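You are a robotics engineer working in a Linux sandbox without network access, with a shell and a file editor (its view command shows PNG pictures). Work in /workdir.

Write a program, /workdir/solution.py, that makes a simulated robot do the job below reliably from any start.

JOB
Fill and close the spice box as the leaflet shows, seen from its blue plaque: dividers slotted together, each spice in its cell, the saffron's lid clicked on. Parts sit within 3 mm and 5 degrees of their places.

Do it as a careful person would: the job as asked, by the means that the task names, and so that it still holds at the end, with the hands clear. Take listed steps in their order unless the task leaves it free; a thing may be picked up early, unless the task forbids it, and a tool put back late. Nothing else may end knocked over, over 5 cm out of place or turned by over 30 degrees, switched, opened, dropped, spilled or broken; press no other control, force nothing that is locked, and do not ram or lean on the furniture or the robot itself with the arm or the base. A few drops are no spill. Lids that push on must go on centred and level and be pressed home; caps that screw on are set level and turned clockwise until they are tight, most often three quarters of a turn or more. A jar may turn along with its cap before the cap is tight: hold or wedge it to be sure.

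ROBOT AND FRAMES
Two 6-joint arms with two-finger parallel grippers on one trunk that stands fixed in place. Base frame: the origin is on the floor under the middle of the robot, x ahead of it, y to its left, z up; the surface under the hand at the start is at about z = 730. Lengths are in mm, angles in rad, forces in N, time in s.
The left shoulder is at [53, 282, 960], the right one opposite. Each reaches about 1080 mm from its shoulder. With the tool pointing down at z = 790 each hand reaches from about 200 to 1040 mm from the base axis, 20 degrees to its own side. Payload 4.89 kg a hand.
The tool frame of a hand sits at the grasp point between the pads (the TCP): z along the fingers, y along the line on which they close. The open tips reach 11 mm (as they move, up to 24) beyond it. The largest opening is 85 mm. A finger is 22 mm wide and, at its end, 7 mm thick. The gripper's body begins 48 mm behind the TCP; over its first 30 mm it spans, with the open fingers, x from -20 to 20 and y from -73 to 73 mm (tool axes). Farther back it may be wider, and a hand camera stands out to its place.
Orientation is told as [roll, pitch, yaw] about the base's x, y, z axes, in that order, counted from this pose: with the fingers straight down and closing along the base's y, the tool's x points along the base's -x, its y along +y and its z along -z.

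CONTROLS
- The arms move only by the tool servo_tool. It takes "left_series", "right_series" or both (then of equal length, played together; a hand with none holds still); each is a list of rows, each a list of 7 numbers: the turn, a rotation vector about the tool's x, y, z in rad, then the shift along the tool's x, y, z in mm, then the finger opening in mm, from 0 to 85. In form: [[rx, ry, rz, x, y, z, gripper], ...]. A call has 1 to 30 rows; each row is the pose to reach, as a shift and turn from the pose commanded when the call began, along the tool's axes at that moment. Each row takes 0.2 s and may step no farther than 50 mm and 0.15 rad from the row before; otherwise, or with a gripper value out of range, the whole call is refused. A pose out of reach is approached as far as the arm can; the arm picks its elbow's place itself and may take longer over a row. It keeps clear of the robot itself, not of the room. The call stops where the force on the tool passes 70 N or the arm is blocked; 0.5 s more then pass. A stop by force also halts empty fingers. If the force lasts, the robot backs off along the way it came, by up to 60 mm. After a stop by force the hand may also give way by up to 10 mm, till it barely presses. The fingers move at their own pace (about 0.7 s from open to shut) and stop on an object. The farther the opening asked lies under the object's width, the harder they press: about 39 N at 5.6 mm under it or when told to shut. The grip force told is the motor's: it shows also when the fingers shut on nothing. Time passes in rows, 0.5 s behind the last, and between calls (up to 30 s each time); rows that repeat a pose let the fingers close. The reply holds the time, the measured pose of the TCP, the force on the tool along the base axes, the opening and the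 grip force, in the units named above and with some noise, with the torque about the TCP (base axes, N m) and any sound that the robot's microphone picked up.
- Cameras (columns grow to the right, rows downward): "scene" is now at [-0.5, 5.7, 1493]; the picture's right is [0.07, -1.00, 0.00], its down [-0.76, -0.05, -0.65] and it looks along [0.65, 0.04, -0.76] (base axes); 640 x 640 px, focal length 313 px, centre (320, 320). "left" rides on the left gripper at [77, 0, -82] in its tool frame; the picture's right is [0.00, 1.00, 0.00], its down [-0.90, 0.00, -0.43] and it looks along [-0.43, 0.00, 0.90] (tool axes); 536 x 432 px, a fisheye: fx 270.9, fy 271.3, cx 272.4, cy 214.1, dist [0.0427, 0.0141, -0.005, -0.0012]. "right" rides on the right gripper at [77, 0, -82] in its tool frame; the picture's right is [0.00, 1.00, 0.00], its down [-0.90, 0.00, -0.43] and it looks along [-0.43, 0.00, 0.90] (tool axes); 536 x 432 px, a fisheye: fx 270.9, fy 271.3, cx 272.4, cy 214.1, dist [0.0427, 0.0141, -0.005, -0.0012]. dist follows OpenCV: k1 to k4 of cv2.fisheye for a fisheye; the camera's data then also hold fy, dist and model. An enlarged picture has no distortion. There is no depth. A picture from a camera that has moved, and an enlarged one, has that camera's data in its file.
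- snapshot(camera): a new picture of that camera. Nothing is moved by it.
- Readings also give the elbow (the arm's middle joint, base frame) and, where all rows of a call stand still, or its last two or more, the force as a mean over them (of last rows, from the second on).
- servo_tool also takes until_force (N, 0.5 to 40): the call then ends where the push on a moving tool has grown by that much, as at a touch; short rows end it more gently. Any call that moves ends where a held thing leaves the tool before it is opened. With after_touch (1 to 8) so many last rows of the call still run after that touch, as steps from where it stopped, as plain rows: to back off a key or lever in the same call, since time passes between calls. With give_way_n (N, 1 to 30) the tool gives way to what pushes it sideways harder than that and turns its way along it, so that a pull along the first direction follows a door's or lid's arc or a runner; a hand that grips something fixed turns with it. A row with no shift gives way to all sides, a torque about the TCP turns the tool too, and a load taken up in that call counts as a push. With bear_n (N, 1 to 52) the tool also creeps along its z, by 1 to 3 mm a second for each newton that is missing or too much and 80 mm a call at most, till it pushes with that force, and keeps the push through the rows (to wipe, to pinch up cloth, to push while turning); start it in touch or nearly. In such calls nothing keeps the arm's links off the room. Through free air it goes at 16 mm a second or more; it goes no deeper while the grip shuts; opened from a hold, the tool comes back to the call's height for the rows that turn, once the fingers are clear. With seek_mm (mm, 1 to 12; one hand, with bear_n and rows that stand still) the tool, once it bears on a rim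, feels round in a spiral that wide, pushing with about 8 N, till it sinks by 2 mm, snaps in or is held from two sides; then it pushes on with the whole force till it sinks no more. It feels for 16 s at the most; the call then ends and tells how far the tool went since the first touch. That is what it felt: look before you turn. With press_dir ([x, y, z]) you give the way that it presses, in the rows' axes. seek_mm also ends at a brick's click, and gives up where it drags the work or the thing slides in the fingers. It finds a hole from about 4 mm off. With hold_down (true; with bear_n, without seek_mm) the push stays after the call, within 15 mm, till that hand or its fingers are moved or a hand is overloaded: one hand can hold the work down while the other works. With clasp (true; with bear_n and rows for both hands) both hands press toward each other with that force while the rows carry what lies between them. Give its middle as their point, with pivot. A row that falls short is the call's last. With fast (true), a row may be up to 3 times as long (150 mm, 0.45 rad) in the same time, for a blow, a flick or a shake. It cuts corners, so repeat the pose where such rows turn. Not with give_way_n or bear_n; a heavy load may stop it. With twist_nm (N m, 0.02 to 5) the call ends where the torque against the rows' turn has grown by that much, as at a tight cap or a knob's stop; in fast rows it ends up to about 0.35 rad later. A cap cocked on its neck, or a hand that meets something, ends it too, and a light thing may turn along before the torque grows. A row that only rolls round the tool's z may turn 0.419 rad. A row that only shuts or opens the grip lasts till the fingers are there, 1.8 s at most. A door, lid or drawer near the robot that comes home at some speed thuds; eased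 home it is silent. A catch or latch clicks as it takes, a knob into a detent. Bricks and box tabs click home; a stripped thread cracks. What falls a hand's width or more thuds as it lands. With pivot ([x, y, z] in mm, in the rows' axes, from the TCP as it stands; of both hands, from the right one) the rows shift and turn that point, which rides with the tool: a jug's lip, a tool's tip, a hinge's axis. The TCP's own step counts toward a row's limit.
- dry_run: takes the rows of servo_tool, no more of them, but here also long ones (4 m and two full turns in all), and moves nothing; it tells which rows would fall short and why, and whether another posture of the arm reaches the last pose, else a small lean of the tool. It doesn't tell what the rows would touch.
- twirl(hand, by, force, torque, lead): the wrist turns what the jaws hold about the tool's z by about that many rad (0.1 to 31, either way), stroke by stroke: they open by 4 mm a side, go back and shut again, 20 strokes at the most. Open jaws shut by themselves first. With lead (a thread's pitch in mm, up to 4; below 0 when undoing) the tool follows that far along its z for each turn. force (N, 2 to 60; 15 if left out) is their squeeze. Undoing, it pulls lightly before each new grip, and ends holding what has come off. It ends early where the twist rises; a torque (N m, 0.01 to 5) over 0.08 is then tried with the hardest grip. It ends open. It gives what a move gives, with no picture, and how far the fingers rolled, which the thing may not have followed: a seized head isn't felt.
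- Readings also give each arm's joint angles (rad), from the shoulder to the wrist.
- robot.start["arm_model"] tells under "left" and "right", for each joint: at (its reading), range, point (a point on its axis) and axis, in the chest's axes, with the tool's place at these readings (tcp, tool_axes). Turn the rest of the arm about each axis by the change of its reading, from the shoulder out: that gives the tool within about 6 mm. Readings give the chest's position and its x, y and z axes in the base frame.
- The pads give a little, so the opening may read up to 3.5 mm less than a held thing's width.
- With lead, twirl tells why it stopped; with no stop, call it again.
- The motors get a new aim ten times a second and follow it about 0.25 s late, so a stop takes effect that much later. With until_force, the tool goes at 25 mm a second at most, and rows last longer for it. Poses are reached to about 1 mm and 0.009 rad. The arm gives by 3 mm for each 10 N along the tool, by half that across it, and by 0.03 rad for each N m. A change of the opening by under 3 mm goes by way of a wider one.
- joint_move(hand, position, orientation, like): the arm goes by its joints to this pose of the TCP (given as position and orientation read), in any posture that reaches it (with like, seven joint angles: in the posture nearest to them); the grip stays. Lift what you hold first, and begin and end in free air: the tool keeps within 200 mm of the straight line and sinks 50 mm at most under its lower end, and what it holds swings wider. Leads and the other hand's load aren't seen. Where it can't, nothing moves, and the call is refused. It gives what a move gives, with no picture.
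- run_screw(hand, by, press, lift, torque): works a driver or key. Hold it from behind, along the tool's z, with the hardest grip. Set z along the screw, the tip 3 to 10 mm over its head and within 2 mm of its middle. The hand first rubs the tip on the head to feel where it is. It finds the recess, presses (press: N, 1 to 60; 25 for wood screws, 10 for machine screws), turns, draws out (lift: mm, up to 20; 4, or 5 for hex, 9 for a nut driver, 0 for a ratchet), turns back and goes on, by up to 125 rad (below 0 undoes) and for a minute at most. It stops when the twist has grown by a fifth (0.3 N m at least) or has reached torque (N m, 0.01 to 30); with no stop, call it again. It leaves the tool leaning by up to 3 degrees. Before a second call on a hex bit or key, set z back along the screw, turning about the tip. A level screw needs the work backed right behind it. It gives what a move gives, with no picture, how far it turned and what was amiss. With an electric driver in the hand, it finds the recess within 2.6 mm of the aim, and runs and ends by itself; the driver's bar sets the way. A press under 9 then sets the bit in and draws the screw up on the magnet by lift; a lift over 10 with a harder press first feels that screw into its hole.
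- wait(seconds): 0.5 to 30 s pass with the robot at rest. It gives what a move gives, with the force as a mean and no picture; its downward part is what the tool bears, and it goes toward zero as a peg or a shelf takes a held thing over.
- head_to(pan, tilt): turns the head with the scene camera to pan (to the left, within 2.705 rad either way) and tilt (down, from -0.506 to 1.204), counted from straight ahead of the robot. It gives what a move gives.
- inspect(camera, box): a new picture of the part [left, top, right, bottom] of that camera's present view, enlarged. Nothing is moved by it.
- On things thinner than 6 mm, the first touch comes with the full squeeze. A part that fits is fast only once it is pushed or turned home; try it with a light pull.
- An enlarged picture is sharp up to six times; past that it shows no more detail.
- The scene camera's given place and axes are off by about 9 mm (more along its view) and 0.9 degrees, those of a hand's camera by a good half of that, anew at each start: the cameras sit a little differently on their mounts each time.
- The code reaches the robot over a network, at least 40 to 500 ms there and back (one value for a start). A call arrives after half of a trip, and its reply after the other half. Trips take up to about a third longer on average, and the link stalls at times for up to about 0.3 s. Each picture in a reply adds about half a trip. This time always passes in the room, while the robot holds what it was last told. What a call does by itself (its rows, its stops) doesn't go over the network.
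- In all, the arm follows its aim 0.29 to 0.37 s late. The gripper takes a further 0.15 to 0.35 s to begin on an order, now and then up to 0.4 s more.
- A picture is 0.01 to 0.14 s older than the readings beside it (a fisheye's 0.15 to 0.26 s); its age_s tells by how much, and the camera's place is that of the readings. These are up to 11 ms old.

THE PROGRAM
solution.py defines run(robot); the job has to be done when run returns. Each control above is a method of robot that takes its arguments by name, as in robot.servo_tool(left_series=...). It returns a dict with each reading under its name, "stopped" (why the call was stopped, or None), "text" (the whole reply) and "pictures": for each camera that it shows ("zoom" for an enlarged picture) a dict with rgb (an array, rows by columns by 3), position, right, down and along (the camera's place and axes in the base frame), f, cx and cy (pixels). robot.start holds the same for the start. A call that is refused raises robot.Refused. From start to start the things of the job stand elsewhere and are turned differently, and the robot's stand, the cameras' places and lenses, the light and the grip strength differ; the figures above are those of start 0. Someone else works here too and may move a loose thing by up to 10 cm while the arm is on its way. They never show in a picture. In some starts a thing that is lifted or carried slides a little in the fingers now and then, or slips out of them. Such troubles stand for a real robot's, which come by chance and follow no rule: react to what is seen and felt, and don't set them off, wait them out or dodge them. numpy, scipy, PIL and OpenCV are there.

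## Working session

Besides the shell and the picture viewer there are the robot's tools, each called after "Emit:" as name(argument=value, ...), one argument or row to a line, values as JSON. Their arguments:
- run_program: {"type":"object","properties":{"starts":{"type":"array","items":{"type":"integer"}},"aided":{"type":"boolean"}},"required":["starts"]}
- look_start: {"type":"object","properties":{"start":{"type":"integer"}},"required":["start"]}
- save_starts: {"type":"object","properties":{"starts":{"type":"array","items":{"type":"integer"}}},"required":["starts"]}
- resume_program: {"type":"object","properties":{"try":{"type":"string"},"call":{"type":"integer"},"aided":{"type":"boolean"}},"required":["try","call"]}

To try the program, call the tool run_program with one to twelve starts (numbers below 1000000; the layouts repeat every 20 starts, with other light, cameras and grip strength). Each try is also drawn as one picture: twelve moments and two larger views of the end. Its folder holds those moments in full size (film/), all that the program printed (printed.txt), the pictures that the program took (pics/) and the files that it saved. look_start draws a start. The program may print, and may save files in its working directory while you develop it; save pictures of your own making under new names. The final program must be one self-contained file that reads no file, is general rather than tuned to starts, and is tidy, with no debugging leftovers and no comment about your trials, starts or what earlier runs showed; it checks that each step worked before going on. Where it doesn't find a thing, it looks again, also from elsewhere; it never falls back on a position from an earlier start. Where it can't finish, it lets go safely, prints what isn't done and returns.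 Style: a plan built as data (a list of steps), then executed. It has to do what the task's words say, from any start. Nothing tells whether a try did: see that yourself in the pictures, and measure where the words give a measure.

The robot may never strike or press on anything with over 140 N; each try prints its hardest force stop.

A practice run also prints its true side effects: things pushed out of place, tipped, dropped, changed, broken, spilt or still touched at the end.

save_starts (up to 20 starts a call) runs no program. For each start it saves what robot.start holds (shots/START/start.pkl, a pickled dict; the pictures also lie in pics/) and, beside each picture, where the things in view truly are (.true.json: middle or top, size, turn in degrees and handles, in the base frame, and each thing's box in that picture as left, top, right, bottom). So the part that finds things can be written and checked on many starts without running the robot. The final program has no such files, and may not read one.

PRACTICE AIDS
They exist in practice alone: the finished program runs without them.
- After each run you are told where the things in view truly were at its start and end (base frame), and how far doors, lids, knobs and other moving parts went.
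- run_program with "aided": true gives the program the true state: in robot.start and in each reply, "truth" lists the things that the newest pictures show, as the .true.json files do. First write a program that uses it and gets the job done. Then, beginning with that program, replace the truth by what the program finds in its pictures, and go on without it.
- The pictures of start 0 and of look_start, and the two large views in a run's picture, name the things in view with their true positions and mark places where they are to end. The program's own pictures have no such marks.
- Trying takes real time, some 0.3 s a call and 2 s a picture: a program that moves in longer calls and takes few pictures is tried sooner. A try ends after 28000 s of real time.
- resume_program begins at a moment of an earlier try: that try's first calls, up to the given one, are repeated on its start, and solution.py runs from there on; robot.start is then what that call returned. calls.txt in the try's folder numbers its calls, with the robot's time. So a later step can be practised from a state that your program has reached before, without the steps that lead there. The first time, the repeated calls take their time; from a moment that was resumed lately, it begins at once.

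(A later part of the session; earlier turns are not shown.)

```bash
cd /workdir && ls -la . src dev && wc -l src/*.py && cat src/a_head.py src/b_view.py
```

```text
.:
total 132
drwxr-xr-x   9 agent agent  4096 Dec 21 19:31 .
drwxr-xr-x  22 root  root   4096 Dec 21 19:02 ..
drwxr-xr-x   5 agent agent  4096 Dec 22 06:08 dev
drwxr-xr-x   2 agent agent  4096 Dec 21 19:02 pics
drwxr-xr-x 138 agent agent  4096 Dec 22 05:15 runs
drwxr-xr-x  22 agent agent  4096 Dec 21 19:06 shots
-rw-r--r--   1 agent agent 97128 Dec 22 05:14 solution.py
drwxr-xr-x   2 agent agent  4096 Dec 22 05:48 src
drwxr-xr-x   3 agent agent  4096 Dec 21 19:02 start0
drwxr-xr-x   2 agent agent  4096 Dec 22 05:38 tmp

dev:
total 308
drwxr-xr-x 5 agent agent  4096 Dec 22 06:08 .
drwxr-xr-x 9 agent agent  4096 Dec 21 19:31 ..
-rw-r--r-- 1 agent agent  2529 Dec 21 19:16 ba0.py
-rw-r--r-- 1 agent agent  2725 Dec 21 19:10 base.py
-rw-r--r-- 1 agent agent   405 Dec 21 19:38 build.py
-rw-r--r-- 1 agent agent  1008 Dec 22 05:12 check.py
-rw-r--r-- 1 agent agent  4982 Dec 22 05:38 cupsearch.py
-rw-r--r-- 1 agent agent  1393 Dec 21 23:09 drops.py
-rw-r--r-- 1 agent agent 77347 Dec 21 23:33 fallback_v1.py
-rw-r--r-- 1 agent agent  1990 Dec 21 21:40 harness.py
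-rw-r--r-- 1 agent agent   513 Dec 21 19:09 leaf.py
-rw-r--r-- 1 agent agent  1997 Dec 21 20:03 lib.py
-rw-r--r-- 1 agent agent   512 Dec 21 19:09 mont.py
-rw-r--r-- 1 agent agent  1743 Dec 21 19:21 rect.py
-rw-r--r-- 1 agent agent   234 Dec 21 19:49 show.py
drwxr-xr-x 2 agent agent  4096 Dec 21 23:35 src_v1
drwxr-xr-x 2 agent agent  4096 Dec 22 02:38 src_v2
drwxr-xr-x 2 agent agent  4096 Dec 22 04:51 src_v3
-rw-r--r-- 1 agent agent   703 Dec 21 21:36 t_boxfit.py
-rw-r--r-- 1 agent agent   656 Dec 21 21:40 t_c.py
-rw-r--r-- 1 agent agent  1593 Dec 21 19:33 t_coarse.py
-rw-r--r-- 1 agent agent  1221 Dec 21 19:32 t_col.py
-rw-r--r-- 1 agent agent  1638 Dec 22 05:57 t_cup1.py
-rw-r--r-- 1 agent agent  1107 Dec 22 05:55 t_cup2.py
-rw-r--r-- 1 agent agent   834 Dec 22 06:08 t_cup3.py
-rw-r--r-- 1 agent agent   976 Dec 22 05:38 t_cupcases.py
-rw-r--r-- 1 agent agent  1523 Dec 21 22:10 t_cups.py
-rw-r--r-- 1 agent agent  1129 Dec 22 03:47 t_depth.py
-rw-r--r-- 1 agent agent   946 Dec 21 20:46 t_disc.py
-rw-r--r-- 1 agent agent  1015 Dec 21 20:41 t_div.py
-rw-r--r-- 1 agent agent   812 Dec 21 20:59 t_divcol.py
-rw-r--r-- 1 agent agent  1853 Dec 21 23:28 t_fall.py
-rw-r--r-- 1 agent agent  1348 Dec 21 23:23 t_fall2.py
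-rw-r--r-- 1 agent agent  1062 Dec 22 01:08 t_finger.py
-rw-r--r-- 1 agent agent  1080 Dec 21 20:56 t_gap.py
-rw-r--r-- 1 agent agent   863 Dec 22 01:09 t_grips.py
-rw-r--r-- 1 agent agent  1128 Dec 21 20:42 t_hd.py
-rw-r--r-- 1 agent agent  1308 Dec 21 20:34 t_held.py
-rw-r--r-- 1 agent agent   856 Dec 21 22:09 t_ins.py
-rw-r--r-- 1 agent agent  1040 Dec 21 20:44 t_lid.py
-rw-r--r-- 1 agent agent   818 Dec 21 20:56 t_lid2.py
-rw-r--r-- 1 agent agent   859 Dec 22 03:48 t_lid3.py
-rw-r--r-- 1 agent agent   592 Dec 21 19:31 t_ortho.py
-rw-r--r-- 1 agent agent   471 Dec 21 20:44 t_ortho2.py
-rw-r--r-- 1 agent agent   870 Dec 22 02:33 t_plaque.py
-rw-r--r-- 1 agent agent  1027 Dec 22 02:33 t_plaque2.py
-rw-r--r-- 1 agent agent  1266 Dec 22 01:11 t_push.py
-rw-r--r-- 1 agent agent   957 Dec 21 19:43 t_reach.py
-rw-r--r-- 1 agent agent   840 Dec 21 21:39 t_rim.py
-rw-r--r-- 1 agent agent   878 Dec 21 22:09 t_seg.py
-rw-r--r-- 1 agent agent  1083 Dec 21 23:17 t_slips.py
-rw-r--r-- 1 agent agent   905 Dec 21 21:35 t_trace.py
-rw-r--r-- 1 agent agent  2722 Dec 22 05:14 x_cupdata.py
-rw-r--r-- 1 agent agent  1791 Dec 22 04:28 x_cupdrop.py
-rw-r--r-- 1 agent agent  3060 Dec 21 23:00 x_drop.py
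-rw-r--r-- 1 agent agent  1186 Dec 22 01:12 x_drop2.py
-rw-r--r-- 1 agent agent   812 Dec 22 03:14 x_dry.py
-rw-r--r-- 1 agent agent  1287 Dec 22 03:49 x_lid.py

src:
total 128
drwxr-xr-x 2 agent agent  4096 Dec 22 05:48 .
drwxr-xr-x 9 agent agent  4096 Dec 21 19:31 ..
-rw-r--r-- 1 agent agent  2370 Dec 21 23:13 a_head.py
-rw-r--r-- 1 agent agent  9317 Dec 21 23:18 b_view.py
-rw-r--r-- 1 agent agent 14912 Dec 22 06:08 c_find.py
-rw-r--r-- 1 agent agent 18579 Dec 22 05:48 c_loose.py
-rw-r--r-- 1 agent agent 10038 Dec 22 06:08 c_round.py
-rw-r--r-- 1 agent agent 10225 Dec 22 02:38 d_hand.py
-rw-r--r-- 1 agent agent 42903 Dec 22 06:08 e_job.py
    78 src/a_head.py
   196 src/b_view.py
   283 src/c_find.py
   316 src/c_loose.py
   160 src/c_round.py
   223 src/d_hand.py
   920 src/e_job.py
  2176 total
"""Fill and close the masala box with two arms, guided by the hand cameras and by touch.

Lengths are in mm, angles in rad, forces in N.  The left hand fits the dividers and the
box lid, the right hand the cups and the saffron's lid.  PLAN, at the end, lists the steps.
"""
from collections import namedtuple
from itertools import combinations, product

import cv2
import numpy as np
from scipy.ndimage import gaussian_filter1d, map_coordinates, maximum_filter, uniform_filter1d
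from scipy.optimize import least_squares
from scipy.spatial.transform import Rotation

# ---------------------------------------------------------------- the parts

TABLE = 730.0
BOX_HALF, BOX_WALL = 99.3, TABLE + 30.7
LIP_HALF, BOX_TOP = 93.7, TABLE + 37.0
BOX_INSIDE, BOX_FLOOR = 86.5, TABLE + 7.0
PLAQUE_HALF = 26.0
GROOVE, CELL = 29.4, 59.1
DIVIDER_HALF, DIVIDER_THICK, DIVIDER_HIGH = 89.6, 5.0, 30.0
RACK_TOP, RACK_PITCH = TABLE + 35.0, 30.0
CUP_WIDE, CUP_RIM, CUP_HIGH = 48.6, 23.7, 46.0
CAP_RADIUS, CAP_HIGH, CAP_OVER = 27.0, 12.0, 3.0
LID_HALF, LID_HIGH, KNOB_HIGH, KNOB_WIDE = 99.3, 38.8, 62.0, 26.5

# ---------------------------------------------------------------- geometry

UP = np.array([0.0, 0.0, 1.0])
TOOL_DOWN = np.diag([-1.0, 1.0, -1.0])
CAMERA_AT = np.array([77.0, 0.0, -82.0])
CAMERA_AXES = Rotation.from_matrix(
    np.array([[0, 1, 0], [-0.9022, 0, -0.4314], [-0.4314, 0, 0.9022]]).T).as_matrix()


def turn(vector):
    return Rotation.from_rotvec(vector).as_matrix()


def turn_vector(matrix):
    return Rotation.from_matrix(matrix).as_rotvec()


def tool_axes(yaw, pitch=0.0, roll=0.0):
    return Rotation.from_euler("xyz", [roll, pitch, yaw]).as_matrix() @ TOOL_DOWN


def heading(angle):
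    return np.array([np.cos(angle), np.sin(angle), 0.0])


def wrap(angle, period=2 * np.pi):
    return (angle + period / 2) % period - period / 2


def at_height(place, z):
    return np.array([place[0], place[1], z])


def apart(a, b):
    return float(np.hypot(a[0] - b[0], a[1] - b[1]))


def unit(vectors):
    return vectors / np.maximum(np.linalg.norm(vectors, axis=-1, keepdims=True), 1e-9)


def ramp(value, zero, one):
    return np.clip((value - zero) / (one - zero), 0.0, 1.0)


def fingertip(opening):
    """How far the fingertips reach beyond the TCP."""
    return float(np.interp(opening, [0, 25, 50, 62, 72, 85], [24.2, 23.8, 21.0, 18.6, 15.8, 11.0]))


# ---------------------------------------------------------------- pictures

class View:
    """A hand camera's picture with the poses of the tool and of the camera."""

    def __init__(self, picture, opening, mount):
        self.picture, self.opening = picture, opening
        self.rgb = picture["rgb"].astype(np.float32)
        given = np.stack([picture["right"], picture["down"], picture["along"]], 1)
        self.given_axes = Rotation.from_matrix(given).as_matrix()
        self.tool_axes = self.given_axes @ CAMERA_AXES.T
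        self.set_mount(mount)
        pixels = self.rgb[::4, ::4].reshape(-1, 3)
        light = pixels.min(1)
        self.white = np.median(pixels[light >= np.percentile(light, 75)], 0) + 1.0

    def set_mount(self, mount):
        """mount: the camera's shift and turn on the hand, then the table's offset in height."""
        given_at = np.asarray(self.picture["position"], float) - mount[6] * UP
        self.tool_at = given_at - self.tool_axes @ CAMERA_AT
        self.at = given_at + self.given_axes @ mount[:3]
        self.axes = self.given_axes @ turn(mount[3:6])

    def project(self, points):
        lens = self.picture
        ray = (points - self.at) @ self.axes
        if "dist" in lens:
            side = np.maximum(np.hypot(ray[..., 0], ray[..., 1]), 1e-9)
            angle = np.minimum(np.arctan2(side, ray[..., 2]), 1.5)
            scale = angle * np.polyval([*lens["dist"][::-1], 1.0], angle ** 2) / side
        else:
            scale = 1.0 / np.maximum(ray[..., 2], 1e-3)
        focal = np.array([lens["f"], lens.get("fy", lens["f"])])
        return ray[..., :2] * scale[..., None] * focal + [lens["cx"], lens["cy"]]

    def rays(self, pixels):
        """The directions of pixels of an enlarged picture."""
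        lens = self.picture
        return unit(np.insert((pixels - [lens["cx"], lens["cy"]]) / lens["f"], 2, 1.0, -1) @ self.axes.T)

    def sees(self, points, margin=2.0):
        """Which points lie in the picture and are not behind the gripper."""
        pixel = self.project(points)
        rows, columns = self.rgb.shape[:2]
        seen = ((pixel > 3) & (pixel < [columns - 4, rows - 4])).all(-1)
        if "dist" in self.picture:
            seen &= np.linalg.norm(pixel - [columns / 2, rows / 2], axis=-1) < 285
        eye = (self.at - self.tool_at) @ self.tool_axes
        ray = (points - self.at) @ self.tool_axes
        for x in (13.0, 0.0, -13.0):
            share = (x - eye[0]) / np.minimum(ray[..., 0], -1e-6)
            side = np.abs(eye[1] + share * ray[..., 1]) - self.opening / 2
            depth = eye[2] + share * ray[..., 2]
            back = fingertip(self.opening) - depth
            finger = (back > -margin) & (side > -margin) & ((side < 9 + margin + 0.6 * back) | (back > 30))
            seen &= ~((share < 1) & (finger | (depth < -40)))
        return seen

    def colours(self, points):
        pixel = self.project(points).astype(np.float32).reshape(-1, points.shape[-2], 2)
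        found = cv2.remap(self.rgb, pixel[..., 0], pixel[..., 1], cv2.INTER_LINEAR,
                          borderMode=cv2.BORDER_REPLICATE)
        return found.reshape(points.shape) / self.white


class Grid:
    """A level patch of points, onto which pictures are laid as seen from straight above."""

    def __init__(self, middle, half, z, step):
        half = np.broadcast_to(half, 2)
        xs, ys = (middle[k] + np.arange(-half[k], half[k] + step / 2, step) for k in (0, 1))
        self.points = np.stack([*np.meshgrid(xs, ys, indexing="ij"),
                                np.full((len(xs), len(ys)), z)], -1)
        self.step = step

    def blend(self, views, feature, margin=6.0):
        """The weighted mean of a feature over the views, and the sum of the weights."""
        total, weights = 0.0, 0.0
        for view in views:
            steep = -unit(self.points - view.at)[..., 2]
            weight = (view.sees(self.points, margin) * steep ** 6).astype(np.float32)
            value = feature(view.colours(self.points))
            total = total + value * (weight if value.ndim == 2 else weight[..., None])
            weights = weights + weight
        safe = np.maximum(weights, 1e-6)
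        return total / (safe if total.ndim == 2 else safe[..., None]), weights

    def kernel(self, reach, angle=0.0):
        """Coordinates along and across a heading, over a square that reaches so far."""
        steps = int(reach / self.step)
        x, y = np.mgrid[-steps:steps + 1, -steps:steps + 1] * self.step
        return x * np.cos(angle) + y * np.sin(angle), y * np.cos(angle) - x * np.sin(angle)

    def peaks(self, score, spacing, least, most):
        size = int(spacing / self.step) | 1
        found = np.argwhere((score == maximum_filter(score, size)) & (score > least))
        return sorted(map(tuple, found), key=lambda cell: -score[cell])[:most]


def average(image, mask):
    """The mean of an image under a mask laid on each of its cells."""
    kernel = mask.astype(np.float32) / np.abs(mask).sum()
    return cv2.filter2D(image.astype(np.float32), -1, kernel, borderType=cv2.BORDER_CONSTANT)


def brightness(colour):
    return colour.mean(-1)


def any_change(colour):
    """A feature of three parts, whose change counts whichever way it goes."""
    return np.sqrt(colour)


def warmth(colour):
    return (colour[..., 0] - colour[..., 2]) / (colour[..., 0] + colour[..., 2] + 0.1)


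def shade(colour):
    """Red against green, green against blue and brightness, each as a logarithm."""
    logs = np.log(colour + 0.05)
    return np.stack([logs[..., 0] - logs[..., 1], logs[..., 1] - logs[..., 2],
                     np.log(brightness(colour) + 0.05)], -1)


def red_wood(colour):
    red, yellow, light = np.moveaxis(shade(colour), -1, 0)
    return ramp(red, 0.06, 0.16) * ramp(red - yellow, -0.04, 0.04) * ramp(light, -0.1, -0.3)


def off_wood(colour):
    """Rises from wood to the table, whether that is lit or in shadow."""
    return np.clip(colour[..., 2], 0.3, 0.6) - np.clip(warmth(colour), 0.04, 0.2)


def blueness(colour):
    return ramp((colour[..., 2] - colour[..., 0]) / (colour[..., 2] + colour[..., 0] + 0.1), 0.12, 0.28)


def find_edges(view, points, along, outward, reach, feature, blur=0.7):
    """Seek the steepest rise of a feature across an outline, within reach (mm) of each point.

    Gives the pixels found, the outline's normals in the picture and the heights of the rises.
    """
    pixel = view.project(points)
    tangent = unit(view.project(points + along) - pixel)
    normal = tangent[:, ::-1] * [-1, 1]
    per_mm = ((view.project(points + outward) - pixel) * normal).sum(1)
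    normal *= np.sign(per_mm)[:, None]
    scale = np.median(view.picture["f"] / np.linalg.norm(points - view.at, axis=1))
    reach = max(reach * scale, 1.5)
    offsets = np.arange(-reach - 4 * blur, reach + 4 * blur, 0.25)
    spots = (pixel[:, None, None] + offsets[:, None, None] * normal[:, None, None]
             + np.array([-1.0, 0.0, 1.0])[:, None] * tangent[:, None, None])
    colour = np.stack([map_coordinates(view.rgb[..., k], [spots[..., 1], spots[..., 0]], order=1,
                                       mode="nearest") for k in range(3)], -1).mean(2) / view.white
    slope = gaussian_filter1d(feature(colour), 4 * blur, axis=1, order=1, mode="nearest") * 10 * blur
    if slope.ndim == 3:
        slope = np.linalg.norm(slope, axis=-1)
    best = np.where(np.abs(offsets) <= reach, slope, -np.inf).argmax(1)
    before, peak, after = (slope[np.arange(len(best)), best + k] for k in (-1, 0, 1))
    true_peak = (peak >= before) & (peak >= after)
    shift = offsets[best] + 0.125 * (before - after) / np.minimum(before - 2 * peak + after, -1e-9) * true_peak
    return pixel + shift[:, None] * normal, normal, peak * true_peak


def fit_outline(views, outline, start, passes, prior=None):
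    """Fit the parameters of a model to edges in the pictures.

    outline(view, parameters) gives points, their tangents and their outward normals (zero where a
    point is of no use); passes lists (reach, feature, least rise).  Gives the parameters and, for
    each view, which points were in sight and which of them lie on an edge.
    """
    values = np.array(start, float)
    for reach, feature, least in passes:
        found = []
        for view in views:
            points, along, outward = outline(view, values)
            pixel, normal, rise = find_edges(view, points, along, outward, reach, feature)
            seen = view.sees(points) & outward.any(1)
            found.append((pixel, normal, seen, seen & (rise > least)))

        def misses(trial):
            return [((view.project(outline(view, trial)[0]) - pixel) * normal).sum(1)
                    for view, (pixel, normal, _, _) in zip(views, found)]

        def residuals(trial):
            used = [miss[edge] for miss, (_, _, _, edge) in zip(misses(trial), found)]
            return np.concatenate(used + [0.01 * (trial - start), prior(trial) if prior else []])

        values = least_squares(residuals, values, loss="cauchy", f_scale=0.4 * max(reach, 1.0),
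                               x_scale="jac", max_nfev=25).x
    return values, [(seen, edge & (np.abs(miss) < 0.9))
                    for miss, (_, _, seen, edge) in zip(misses(values), found)]
```

```bash
cd /workdir && cat src/c_find.py
```

```text
# ---------------------------------------------------------------- finding the parts

# edges: the radii that show from close by; depth: how far down the fingers take it
Disc = namedtuple("Disc", "shade radius edges high wide depth")
DISCS = {name: Disc(seen, CUP_RIM, (23.05, 24.75), CUP_HIGH, CUP_WIDE, 13.0) for name, seen in {
    "turmeric": (0.25, 1.22, -0.27), "chilli": (0.94, 0.13, -0.70), "cumin": (0.25, 0.35, -0.81),
    "cardamom": (-0.25, 0.59, -0.60), "saffron": (0.69, 0.71, -0.41), "salt": (0.0, 0.0, 0.14),
    "nigella": (0.01, -0.03, -1.12), "rose": (0.61, -0.28, -0.26), "sumac": (0.43, -0.33, -0.88)}.items()}
DISCS["cap"] = Disc((0.61, 0.77, -0.40), CAP_RADIUS, (CAP_RADIUS,), CAP_HIGH, 2 * CAP_RADIUS, 9.0)
STEEL = (0.0, 0.0, -0.25)  # the shade of a cup's bottom
BOX_PROFILE = ((BOX_HALF, 0.3), (BOX_HALF, BOX_WALL - TABLE), (LIP_HALF, BOX_TOP - TABLE))
LID_PROFILE = ((LID_HALF, 0.3), (LID_HALF, LID_HIGH))
DIVIDER_PASSES = ((1.8, any_change, 0.02), (0.8, any_change, 0.02))
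WOOD_PASSES = ((7.0, off_wood, 0.08), (3.0, off_wood, 0.08), (1.2, brightness, 0.06), (0.8, brightness, 0.06))


def square_outline(view, foot, axes, profile, gap=0.0):
    """The silhouette of a square, stepped part; gap leaves out the middle of the side at -x.

    A side seen at a grazing angle mirrors the table, so that its outline is of no use.
    """
    eye = (view.at - foot) @ axes
    spread = np.linspace(-88, 88, 36)
    points, along, outward = [], [], []
    for side in range(4):
        normal, tangent = heading(side * np.pi / 2), heading((side + 1) * np.pi / 2)
        half, height = max(profile, key=lambda step: (step[0] - eye @ normal) / (eye[2] - step[1]))
        steps = spread[np.abs(spread) > gap] if side == 2 else spread
        points.append(half * normal + height * UP + steps[:, None] * tangent)
        along.append(np.tile(tangent, (len(steps), 1)))
        grazing = 0.0 < (eye @ normal - half) / eye[2] < 0.4
        outward.append(np.tile(normal * (not grazing), (len(steps), 1)))
    points, along, outward = (np.concatenate(part) @ axes.T for part in (points, along, outward))
    return foot + points, along, outward


def box_outline(view, box):
    return square_outline(view, at_height(box, TABLE), turn(box[2] * UP), BOX_PROFILE, PLAQUE_HALF + 8)


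def support(marks):
    """The share of an outline's visible points that lie on an edge."""
    return sum(edge.sum() for _, edge in marks) / max(sum(seen.sum() for seen, _ in marks), 1)


def fit_box(view, guess):
    """The box near a guess, as x, y and yaw; None unless enough of it shows, lengthwise and across."""
    place, marks = max((fit_outline([view], box_outline, guess, passes)
                        for passes in (WOOD_PASSES, ((3.0, brightness, 0.06),) + WOOD_PASSES[2:])),
                       key=lambda fit: support(fit[1]))
    facing = box_outline(view, place)[2][marks[0][1]] @ heading(place[2])
    sides = min((np.abs(facing) > 0.5).sum(), (np.abs(facing) < 0.5).sum())
    dbg('   square', place, support(marks), sides)
    return place if support(marks) > 0.5 and sides >= 12 else None


def fit_lid(views, top, axes, in_hand=False):
    """The lid near a guess: the share of its outline that shows, the middle of its top and its axes.

    It may lean; between the fingers, which close along its y, only about that axis.
    """
    def placed(change):
        return top + axes @ change[:3], axes @ turn(change[3:])

    def outline(view, change):
        middle, turned = placed(change)
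        return square_outline(view, middle - LID_HIGH * turned[:, 2], turned, LID_PROFILE)

    stiffness = [0.05, 1.0, 0.05, 300, 10, 2] if in_hand else [0.05, 0.05, 0.05, 10, 10, 2]
    change, marks = max((fit_outline(views, outline, np.zeros(6), passes, lambda change: change * stiffness)
                         for passes in (WOOD_PASSES[1:], ((12.0, off_wood, 0.08),) + WOOD_PASSES)),
                        key=lambda fit: support(fit[1]))
    dbg('   lid', change, support(marks))
    return support(marks), *placed(change)


def find_square(views, middle, half, glass=None):
    """Roughly where a wooden frame is, as x, y and yaw (of any of its sides); else None.

    glass tells the lid, through which the table shows, from the empty box.
    """
    grid = Grid(middle, np.add(half, 140), BOX_WALL, 3.0)
    wood, weight = grid.blend(views, red_wood)
    seen = weight > 0.003
    best, best_yaw = np.full(wood.shape, -1.0), np.zeros(wood.shape)
    for yaw in np.radians(np.arange(0, 90, 3)):
        ring = np.maximum(*np.abs(grid.kernel(160, yaw)))
        rim, around, inside = (
            average(wood * seen, mask) / np.maximum(average(seen, mask), 0.55)
            for mask in ((ring > 86) & (ring < 99), (ring > 104) & (ring < 116), (ring > 30) & (ring < 70)))
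        score = rim - 0.7 * around
        if glass is not None:
            score -= ramp(inside, 0.1, 0.4) if glass else ramp(inside, 0.25, 0.05)
        best_yaw[score > best] = yaw
        best = np.maximum(best, score)
    within = (np.abs(grid.points[..., :2] - middle[:2]) <= half).all(-1)
    for cell in grid.peaks(best * within, 100, 0.45, 1):
        dbg('   find_square', glass, grid.points[cell], best[cell])
        return np.array([*grid.points[cell][:2], best_yaw[cell]])
    return None


def face_plaque(views, box):
    """The box with its yaw set to the gaze of someone in front of the plaque; None if unclear."""
    blue = []
    for quarter in range(4):
        ahead, left = heading(box[2] + quarter * np.pi / 2), heading(box[2] + (quarter + 1) * np.pi / 2)
        depth, side = np.meshgrid(np.arange(88.0, 112.0), np.arange(-20.0, 21.0, 4), indexing="ij")
        points = at_height(box, BOX_WALL) - depth[..., None] * ahead + side[..., None] * left
        blue.append(sum((blueness(view.colours(points)) * view.sees(points)).mean(1).sum() for view in views))
    second, first = np.argsort(blue)[-2:]
    if blue[first] < 1.5 or blue[second] > 0.4 * blue[first]:
        return None
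    return np.array([box[0], box[1], wrap(box[2] + first * np.pi / 2)])


def pale_wood(colour):
    red, yellow, light = np.moveaxis(shade(colour), -1, 0)
    return ramp(yellow, 0.08, 0.2) * ramp(red - yellow, 0.1, 0.0) * ramp(light, -0.85, -0.45)


def darkness(colour):
    return ramp(brightness(colour), 0.62, 0.3)


def find_rack(views, middle, half):
    """Roughly where the full rack is: x, y and the heading from its dark to its pale dividers."""
    grid = Grid(middle, np.add(half, 120), RACK_TOP, 2.0)
    pale, dark, filled = (grid.blend(views, feature)[0] for feature in (
        pale_wood, darkness, lambda colour: np.maximum(darkness(colour), ramp(warmth(colour), 0.05, 0.12))))
    best, best_yaw = np.full(pale.shape, -1.0), np.zeros(pale.shape)
    for yaw in np.radians(np.arange(0, 180, 3)):
        across, along = grid.kernel(130, yaw)
        bar = np.abs(along) < DIVIDER_HALF
        ends = (np.abs(np.abs(along) - DIVIDER_HALF - 14) < 6) & (np.abs(across) < 50)
        clutter = average(filled, ends)
        for way in (1, -1):
            def near(slots, way=way, across=across, bar=bar):
                return bar & (np.min([np.abs(way * across - RACK_PITCH * k) for k in slots], 0) < 3.5)
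            ridges = average(pale, near((0.5, 1.5)) * 3.0 - near((0.0, 1.0, 2.0)) * 2.0) * 2
            score = np.minimum(ridges, 0.5) + 0.5 * average(dark, near((-0.5, -1.5))) - 0.5 * clutter
            best_yaw[score > best] = yaw + (way < 0) * np.pi
            best = np.maximum(best, score)
    for cell in grid.peaks(best, 100, 0.3, 1):
        return np.array([*grid.points[cell][:2], wrap(best_yaw[cell])])
    return None


def roundness(views, grid, radius):
    """For each cell, how well the pictures show a circle of this radius around it (up to 1)."""
    x, y = grid.kernel(radius + 4)
    ring = np.exp(-0.5 * ((np.hypot(x, y) - radius) / grid.step) ** 2)
    angle = 2 * np.arctan2(y, x)
    total, weights = 0.0, 1e-3
    for view in views:
        seen = view.sees(grid.points, 4.0)
        image = cv2.GaussianBlur(np.sqrt(view.colours(grid.points)).astype(np.float32), (0, 0), 0.7)
        down, right = (np.gradient(image, grid.step, axis=k) for k in (0, 1))
        xx, yy, xy = (cv2.GaussianBlur((a * b).sum(-1), (0, 0), 0.8)
                      for a, b in ((down, down), (right, right), (down, right)))
        energy = (xx + yy + 0.0004 / grid.step) / np.maximum(seen, 1e-6)
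        score = (average((xx - yy) / energy, ring * np.cos(angle))
                 + average(2 * xy / energy, ring * np.sin(angle))) * 2 / np.pi
        weight = (average(seen, ring) > 0.97) * unit(grid.points - view.at)[..., 2] ** 4
        total, weights = total + score * weight, weights + weight
    return total / weights


def disc_shade(views, place):
    """The shade of the disc at a place, from the view that looks most steeply on it."""
    points = Grid(place, 11, place[2], 2.0).points
    clear = [view for view in views if view.sees(points).all()]
    if not clear:
        return np.full(3, 9.0)
    view = min(clear, key=lambda view: unit(place - view.at)[2])
    return shade(np.median(view.colours(points).reshape(-1, 3), 0))


def shade_gap(seen, other):
    return np.linalg.norm(np.subtract(seen, other) * [1.0, 1.0, 0.45], axis=-1)


def has_shade(seen, disc):
    """Whether a shade is that of a disc, and no other spice's is clearly nearer."""
    return shade_gap(seen, disc.shade) < min(0.3, min(shade_gap(seen, other.shade) for other in DISCS.values()) + 0.12)


def round_places(views, middle, half, z, radius):
    """Where circles show at one height: a list of (roundness, place, shade), the roundest first."""
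    grid = Grid(middle, np.add(half, radius + 6), z, 1.25)
    score = roundness(views, grid, radius)
    return [(score[cell], grid.points[cell], disc_shade(views, grid.points[cell]))
            for cell in grid.peaks(score, 60, 0.3, 40)]


def circle_outline(_, circle):
    angles = np.linspace(0, 2 * np.pi, 72, endpoint=False)
    outward = np.stack([np.cos(angles), np.sin(angles), 0 * angles], 1)
    return circle[:3] + circle[3] * outward, np.cross(UP, outward), outward


def fit_disc(views, place, disc):
    """The middle of a disc's upper face, or None; its height is measured if there are several views."""
    ring = circle_outline(None, np.append(place, disc.radius))[0]
    clear = sorted((view for view in views if view.sees(ring).mean() > 0.8),
                   key=lambda view: unit(place - view.at)[2])[:3]
    if len(clear) < min(len(views), 2):
        return None
    stiff = 0.05 if len(views) > 1 else 30.0
    circle, marks = fit_outline(clear, circle_outline, [*place, disc.radius],
                                ((3.0, any_change, 0.03), (1.2, any_change, 0.03)),
                                lambda circle: [stiff * (circle[2] - place[2])])
    shares = sorted(support([mark]) for mark in marks)
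    dbg('   disc', circle, shares)
    return circle[:3] if abs(circle[3] - disc.radius) < 1.7 and min(shares[-2:]) > (0.55 if len(views) > 1 else 0.4) else None


def find_disc(views, circles, disc):
    """The first of the round places that proves to be this disc; else None."""
    for _, place, seen in circles:
        top = fit_disc(views, place, disc) if has_shade(seen, disc) else None
        if top is not None and abs(top[2] - place[2]) < 7:
            return at_height(top, TABLE + disc.high) if abs(top[2] - TABLE - disc.high) < 5 else top
    return None


def centre_disc(view, guess, disc, reach):
    """The middle of a disc's top to a fraction of a mm, from an enlarged view; None if not within reach."""
    grid = Grid(guess, disc.radius + reach + 4, guess[2], 0.3)
    score = np.mean([roundness([view], grid, radius) for radius in disc.edges], 0)
    score[np.linalg.norm(grid.points - guess, axis=-1) > reach] = 0.0
    dbg('   centre', guess, grid.points.reshape(-1, 3)[score.argmax()] - guess, score.max())
    return grid.points.reshape(-1, 3)[score.argmax()] if score.max() > 0.4 else None


def divider_outline(top, axes, thick=DIVIDER_THICK):
    """The edges of a divider's upper face, which runs along the x of its axes."""
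    steps = np.concatenate([np.linspace(-87, -35, 14), np.linspace(-24, 24, 12), np.linspace(35, 87, 14)])
    x, y = np.eye(3)[:2]
    points, along, outward = [], [], []
    for way in (1, -1):
        points += [step * x + way * thick / 2 * y for step in steps]
        along += [x] * len(steps)
        outward += [way * y] * len(steps)
    for way in (1, -1):
        points += [way * DIVIDER_HALF * x + step * y for step in np.linspace(-1.2, 1.2, 5)]
        along += [y] * 5
        outward += [way * x] * 5
    return top + np.array(points) @ axes.T, np.array(along) @ axes.T, np.array(outward) @ axes.T


def find_divider(view, guess, is_pale, reach=11.0):
    """A standing divider's top near a guess, both as x, y, z and yaw, from a view along it; or None."""
    def edges(middle, yaw, steps, offsets, axis):
        points = middle + steps[:, None, None] * heading(yaw) + offsets[:, None] * heading(yaw + np.pi / 2)
        slope = gaussian_filter1d(any_change(view.colours(points)), 2.0, axis=axis, order=1)
        return ramp(np.linalg.norm(slope, axis=-1) * view.sees(points), 0.002, 0.012)

    offsets, width = np.arange(-reach - 4, reach + 4.1, 0.25), int(4 * DIVIDER_THICK)
    lines = []
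    for yaw in guess[3] + np.radians(np.arange(-6, 6.1, 0.4)):
        rise = edges(guess[:3], yaw, np.arange(-84.0, 85.0, 2.0), offsets, 1).mean(0)
        pair = np.sqrt(rise[:-width] * rise[width:])
        lines.append((pair.max(), yaw, offsets[pair.argmax()] + DIVIDER_THICK / 2))
    score, yaw, aside = max(lines)
    middle = guess[:3] + aside * heading(yaw + np.pi / 2)
    steps = np.arange(-135.0, 135.1, 0.25)
    sides = edges(middle, yaw, steps, np.arange(-5, 5.1, 0.25), 1)
    sides = np.minimum(sides[:, 7:14].max(1), sides[:, 27:34].max(1))
    ends = maximum_filter(edges(middle, yaw, steps, np.linspace(-1.5, 1.5, 5), 0).mean(1), 9)
    beyond = np.abs(steps) - DIVIDER_HALF
    fits = sum(np.convolve(evidence, mask / mask.sum(), "same") * weight for evidence, mask, weight in (
        (sides, beyond < 0, 2.0), (sides, np.abs(beyond + 6) < 5, 1.0), (sides, np.abs(beyond - 6) < 5, -1.0),
        (ends, np.abs(beyond) < 0.2, 1.0)))
    middle = middle + steps[fits.argmax()] * heading(yaw)
    place, marks = fit_outline([view], lambda _, top: divider_outline(top[:3], turn(top[3] * UP), top[4]),
                               [*middle, yaw, DIVIDER_THICK], DIVIDER_PASSES)
    light = shade(np.median(view.colours(divider_outline(place[:3], turn(place[3] * UP), 0.0)[0]), 0))[2]
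    dbg('   divider fit', place, score, fits.max(), support(marks), light)
    clear = score > 0.5 and fits.max() > 2.4 and support(marks) > 0.5
    return place[:4] if clear and (light > -0.57) == is_pale else None
```

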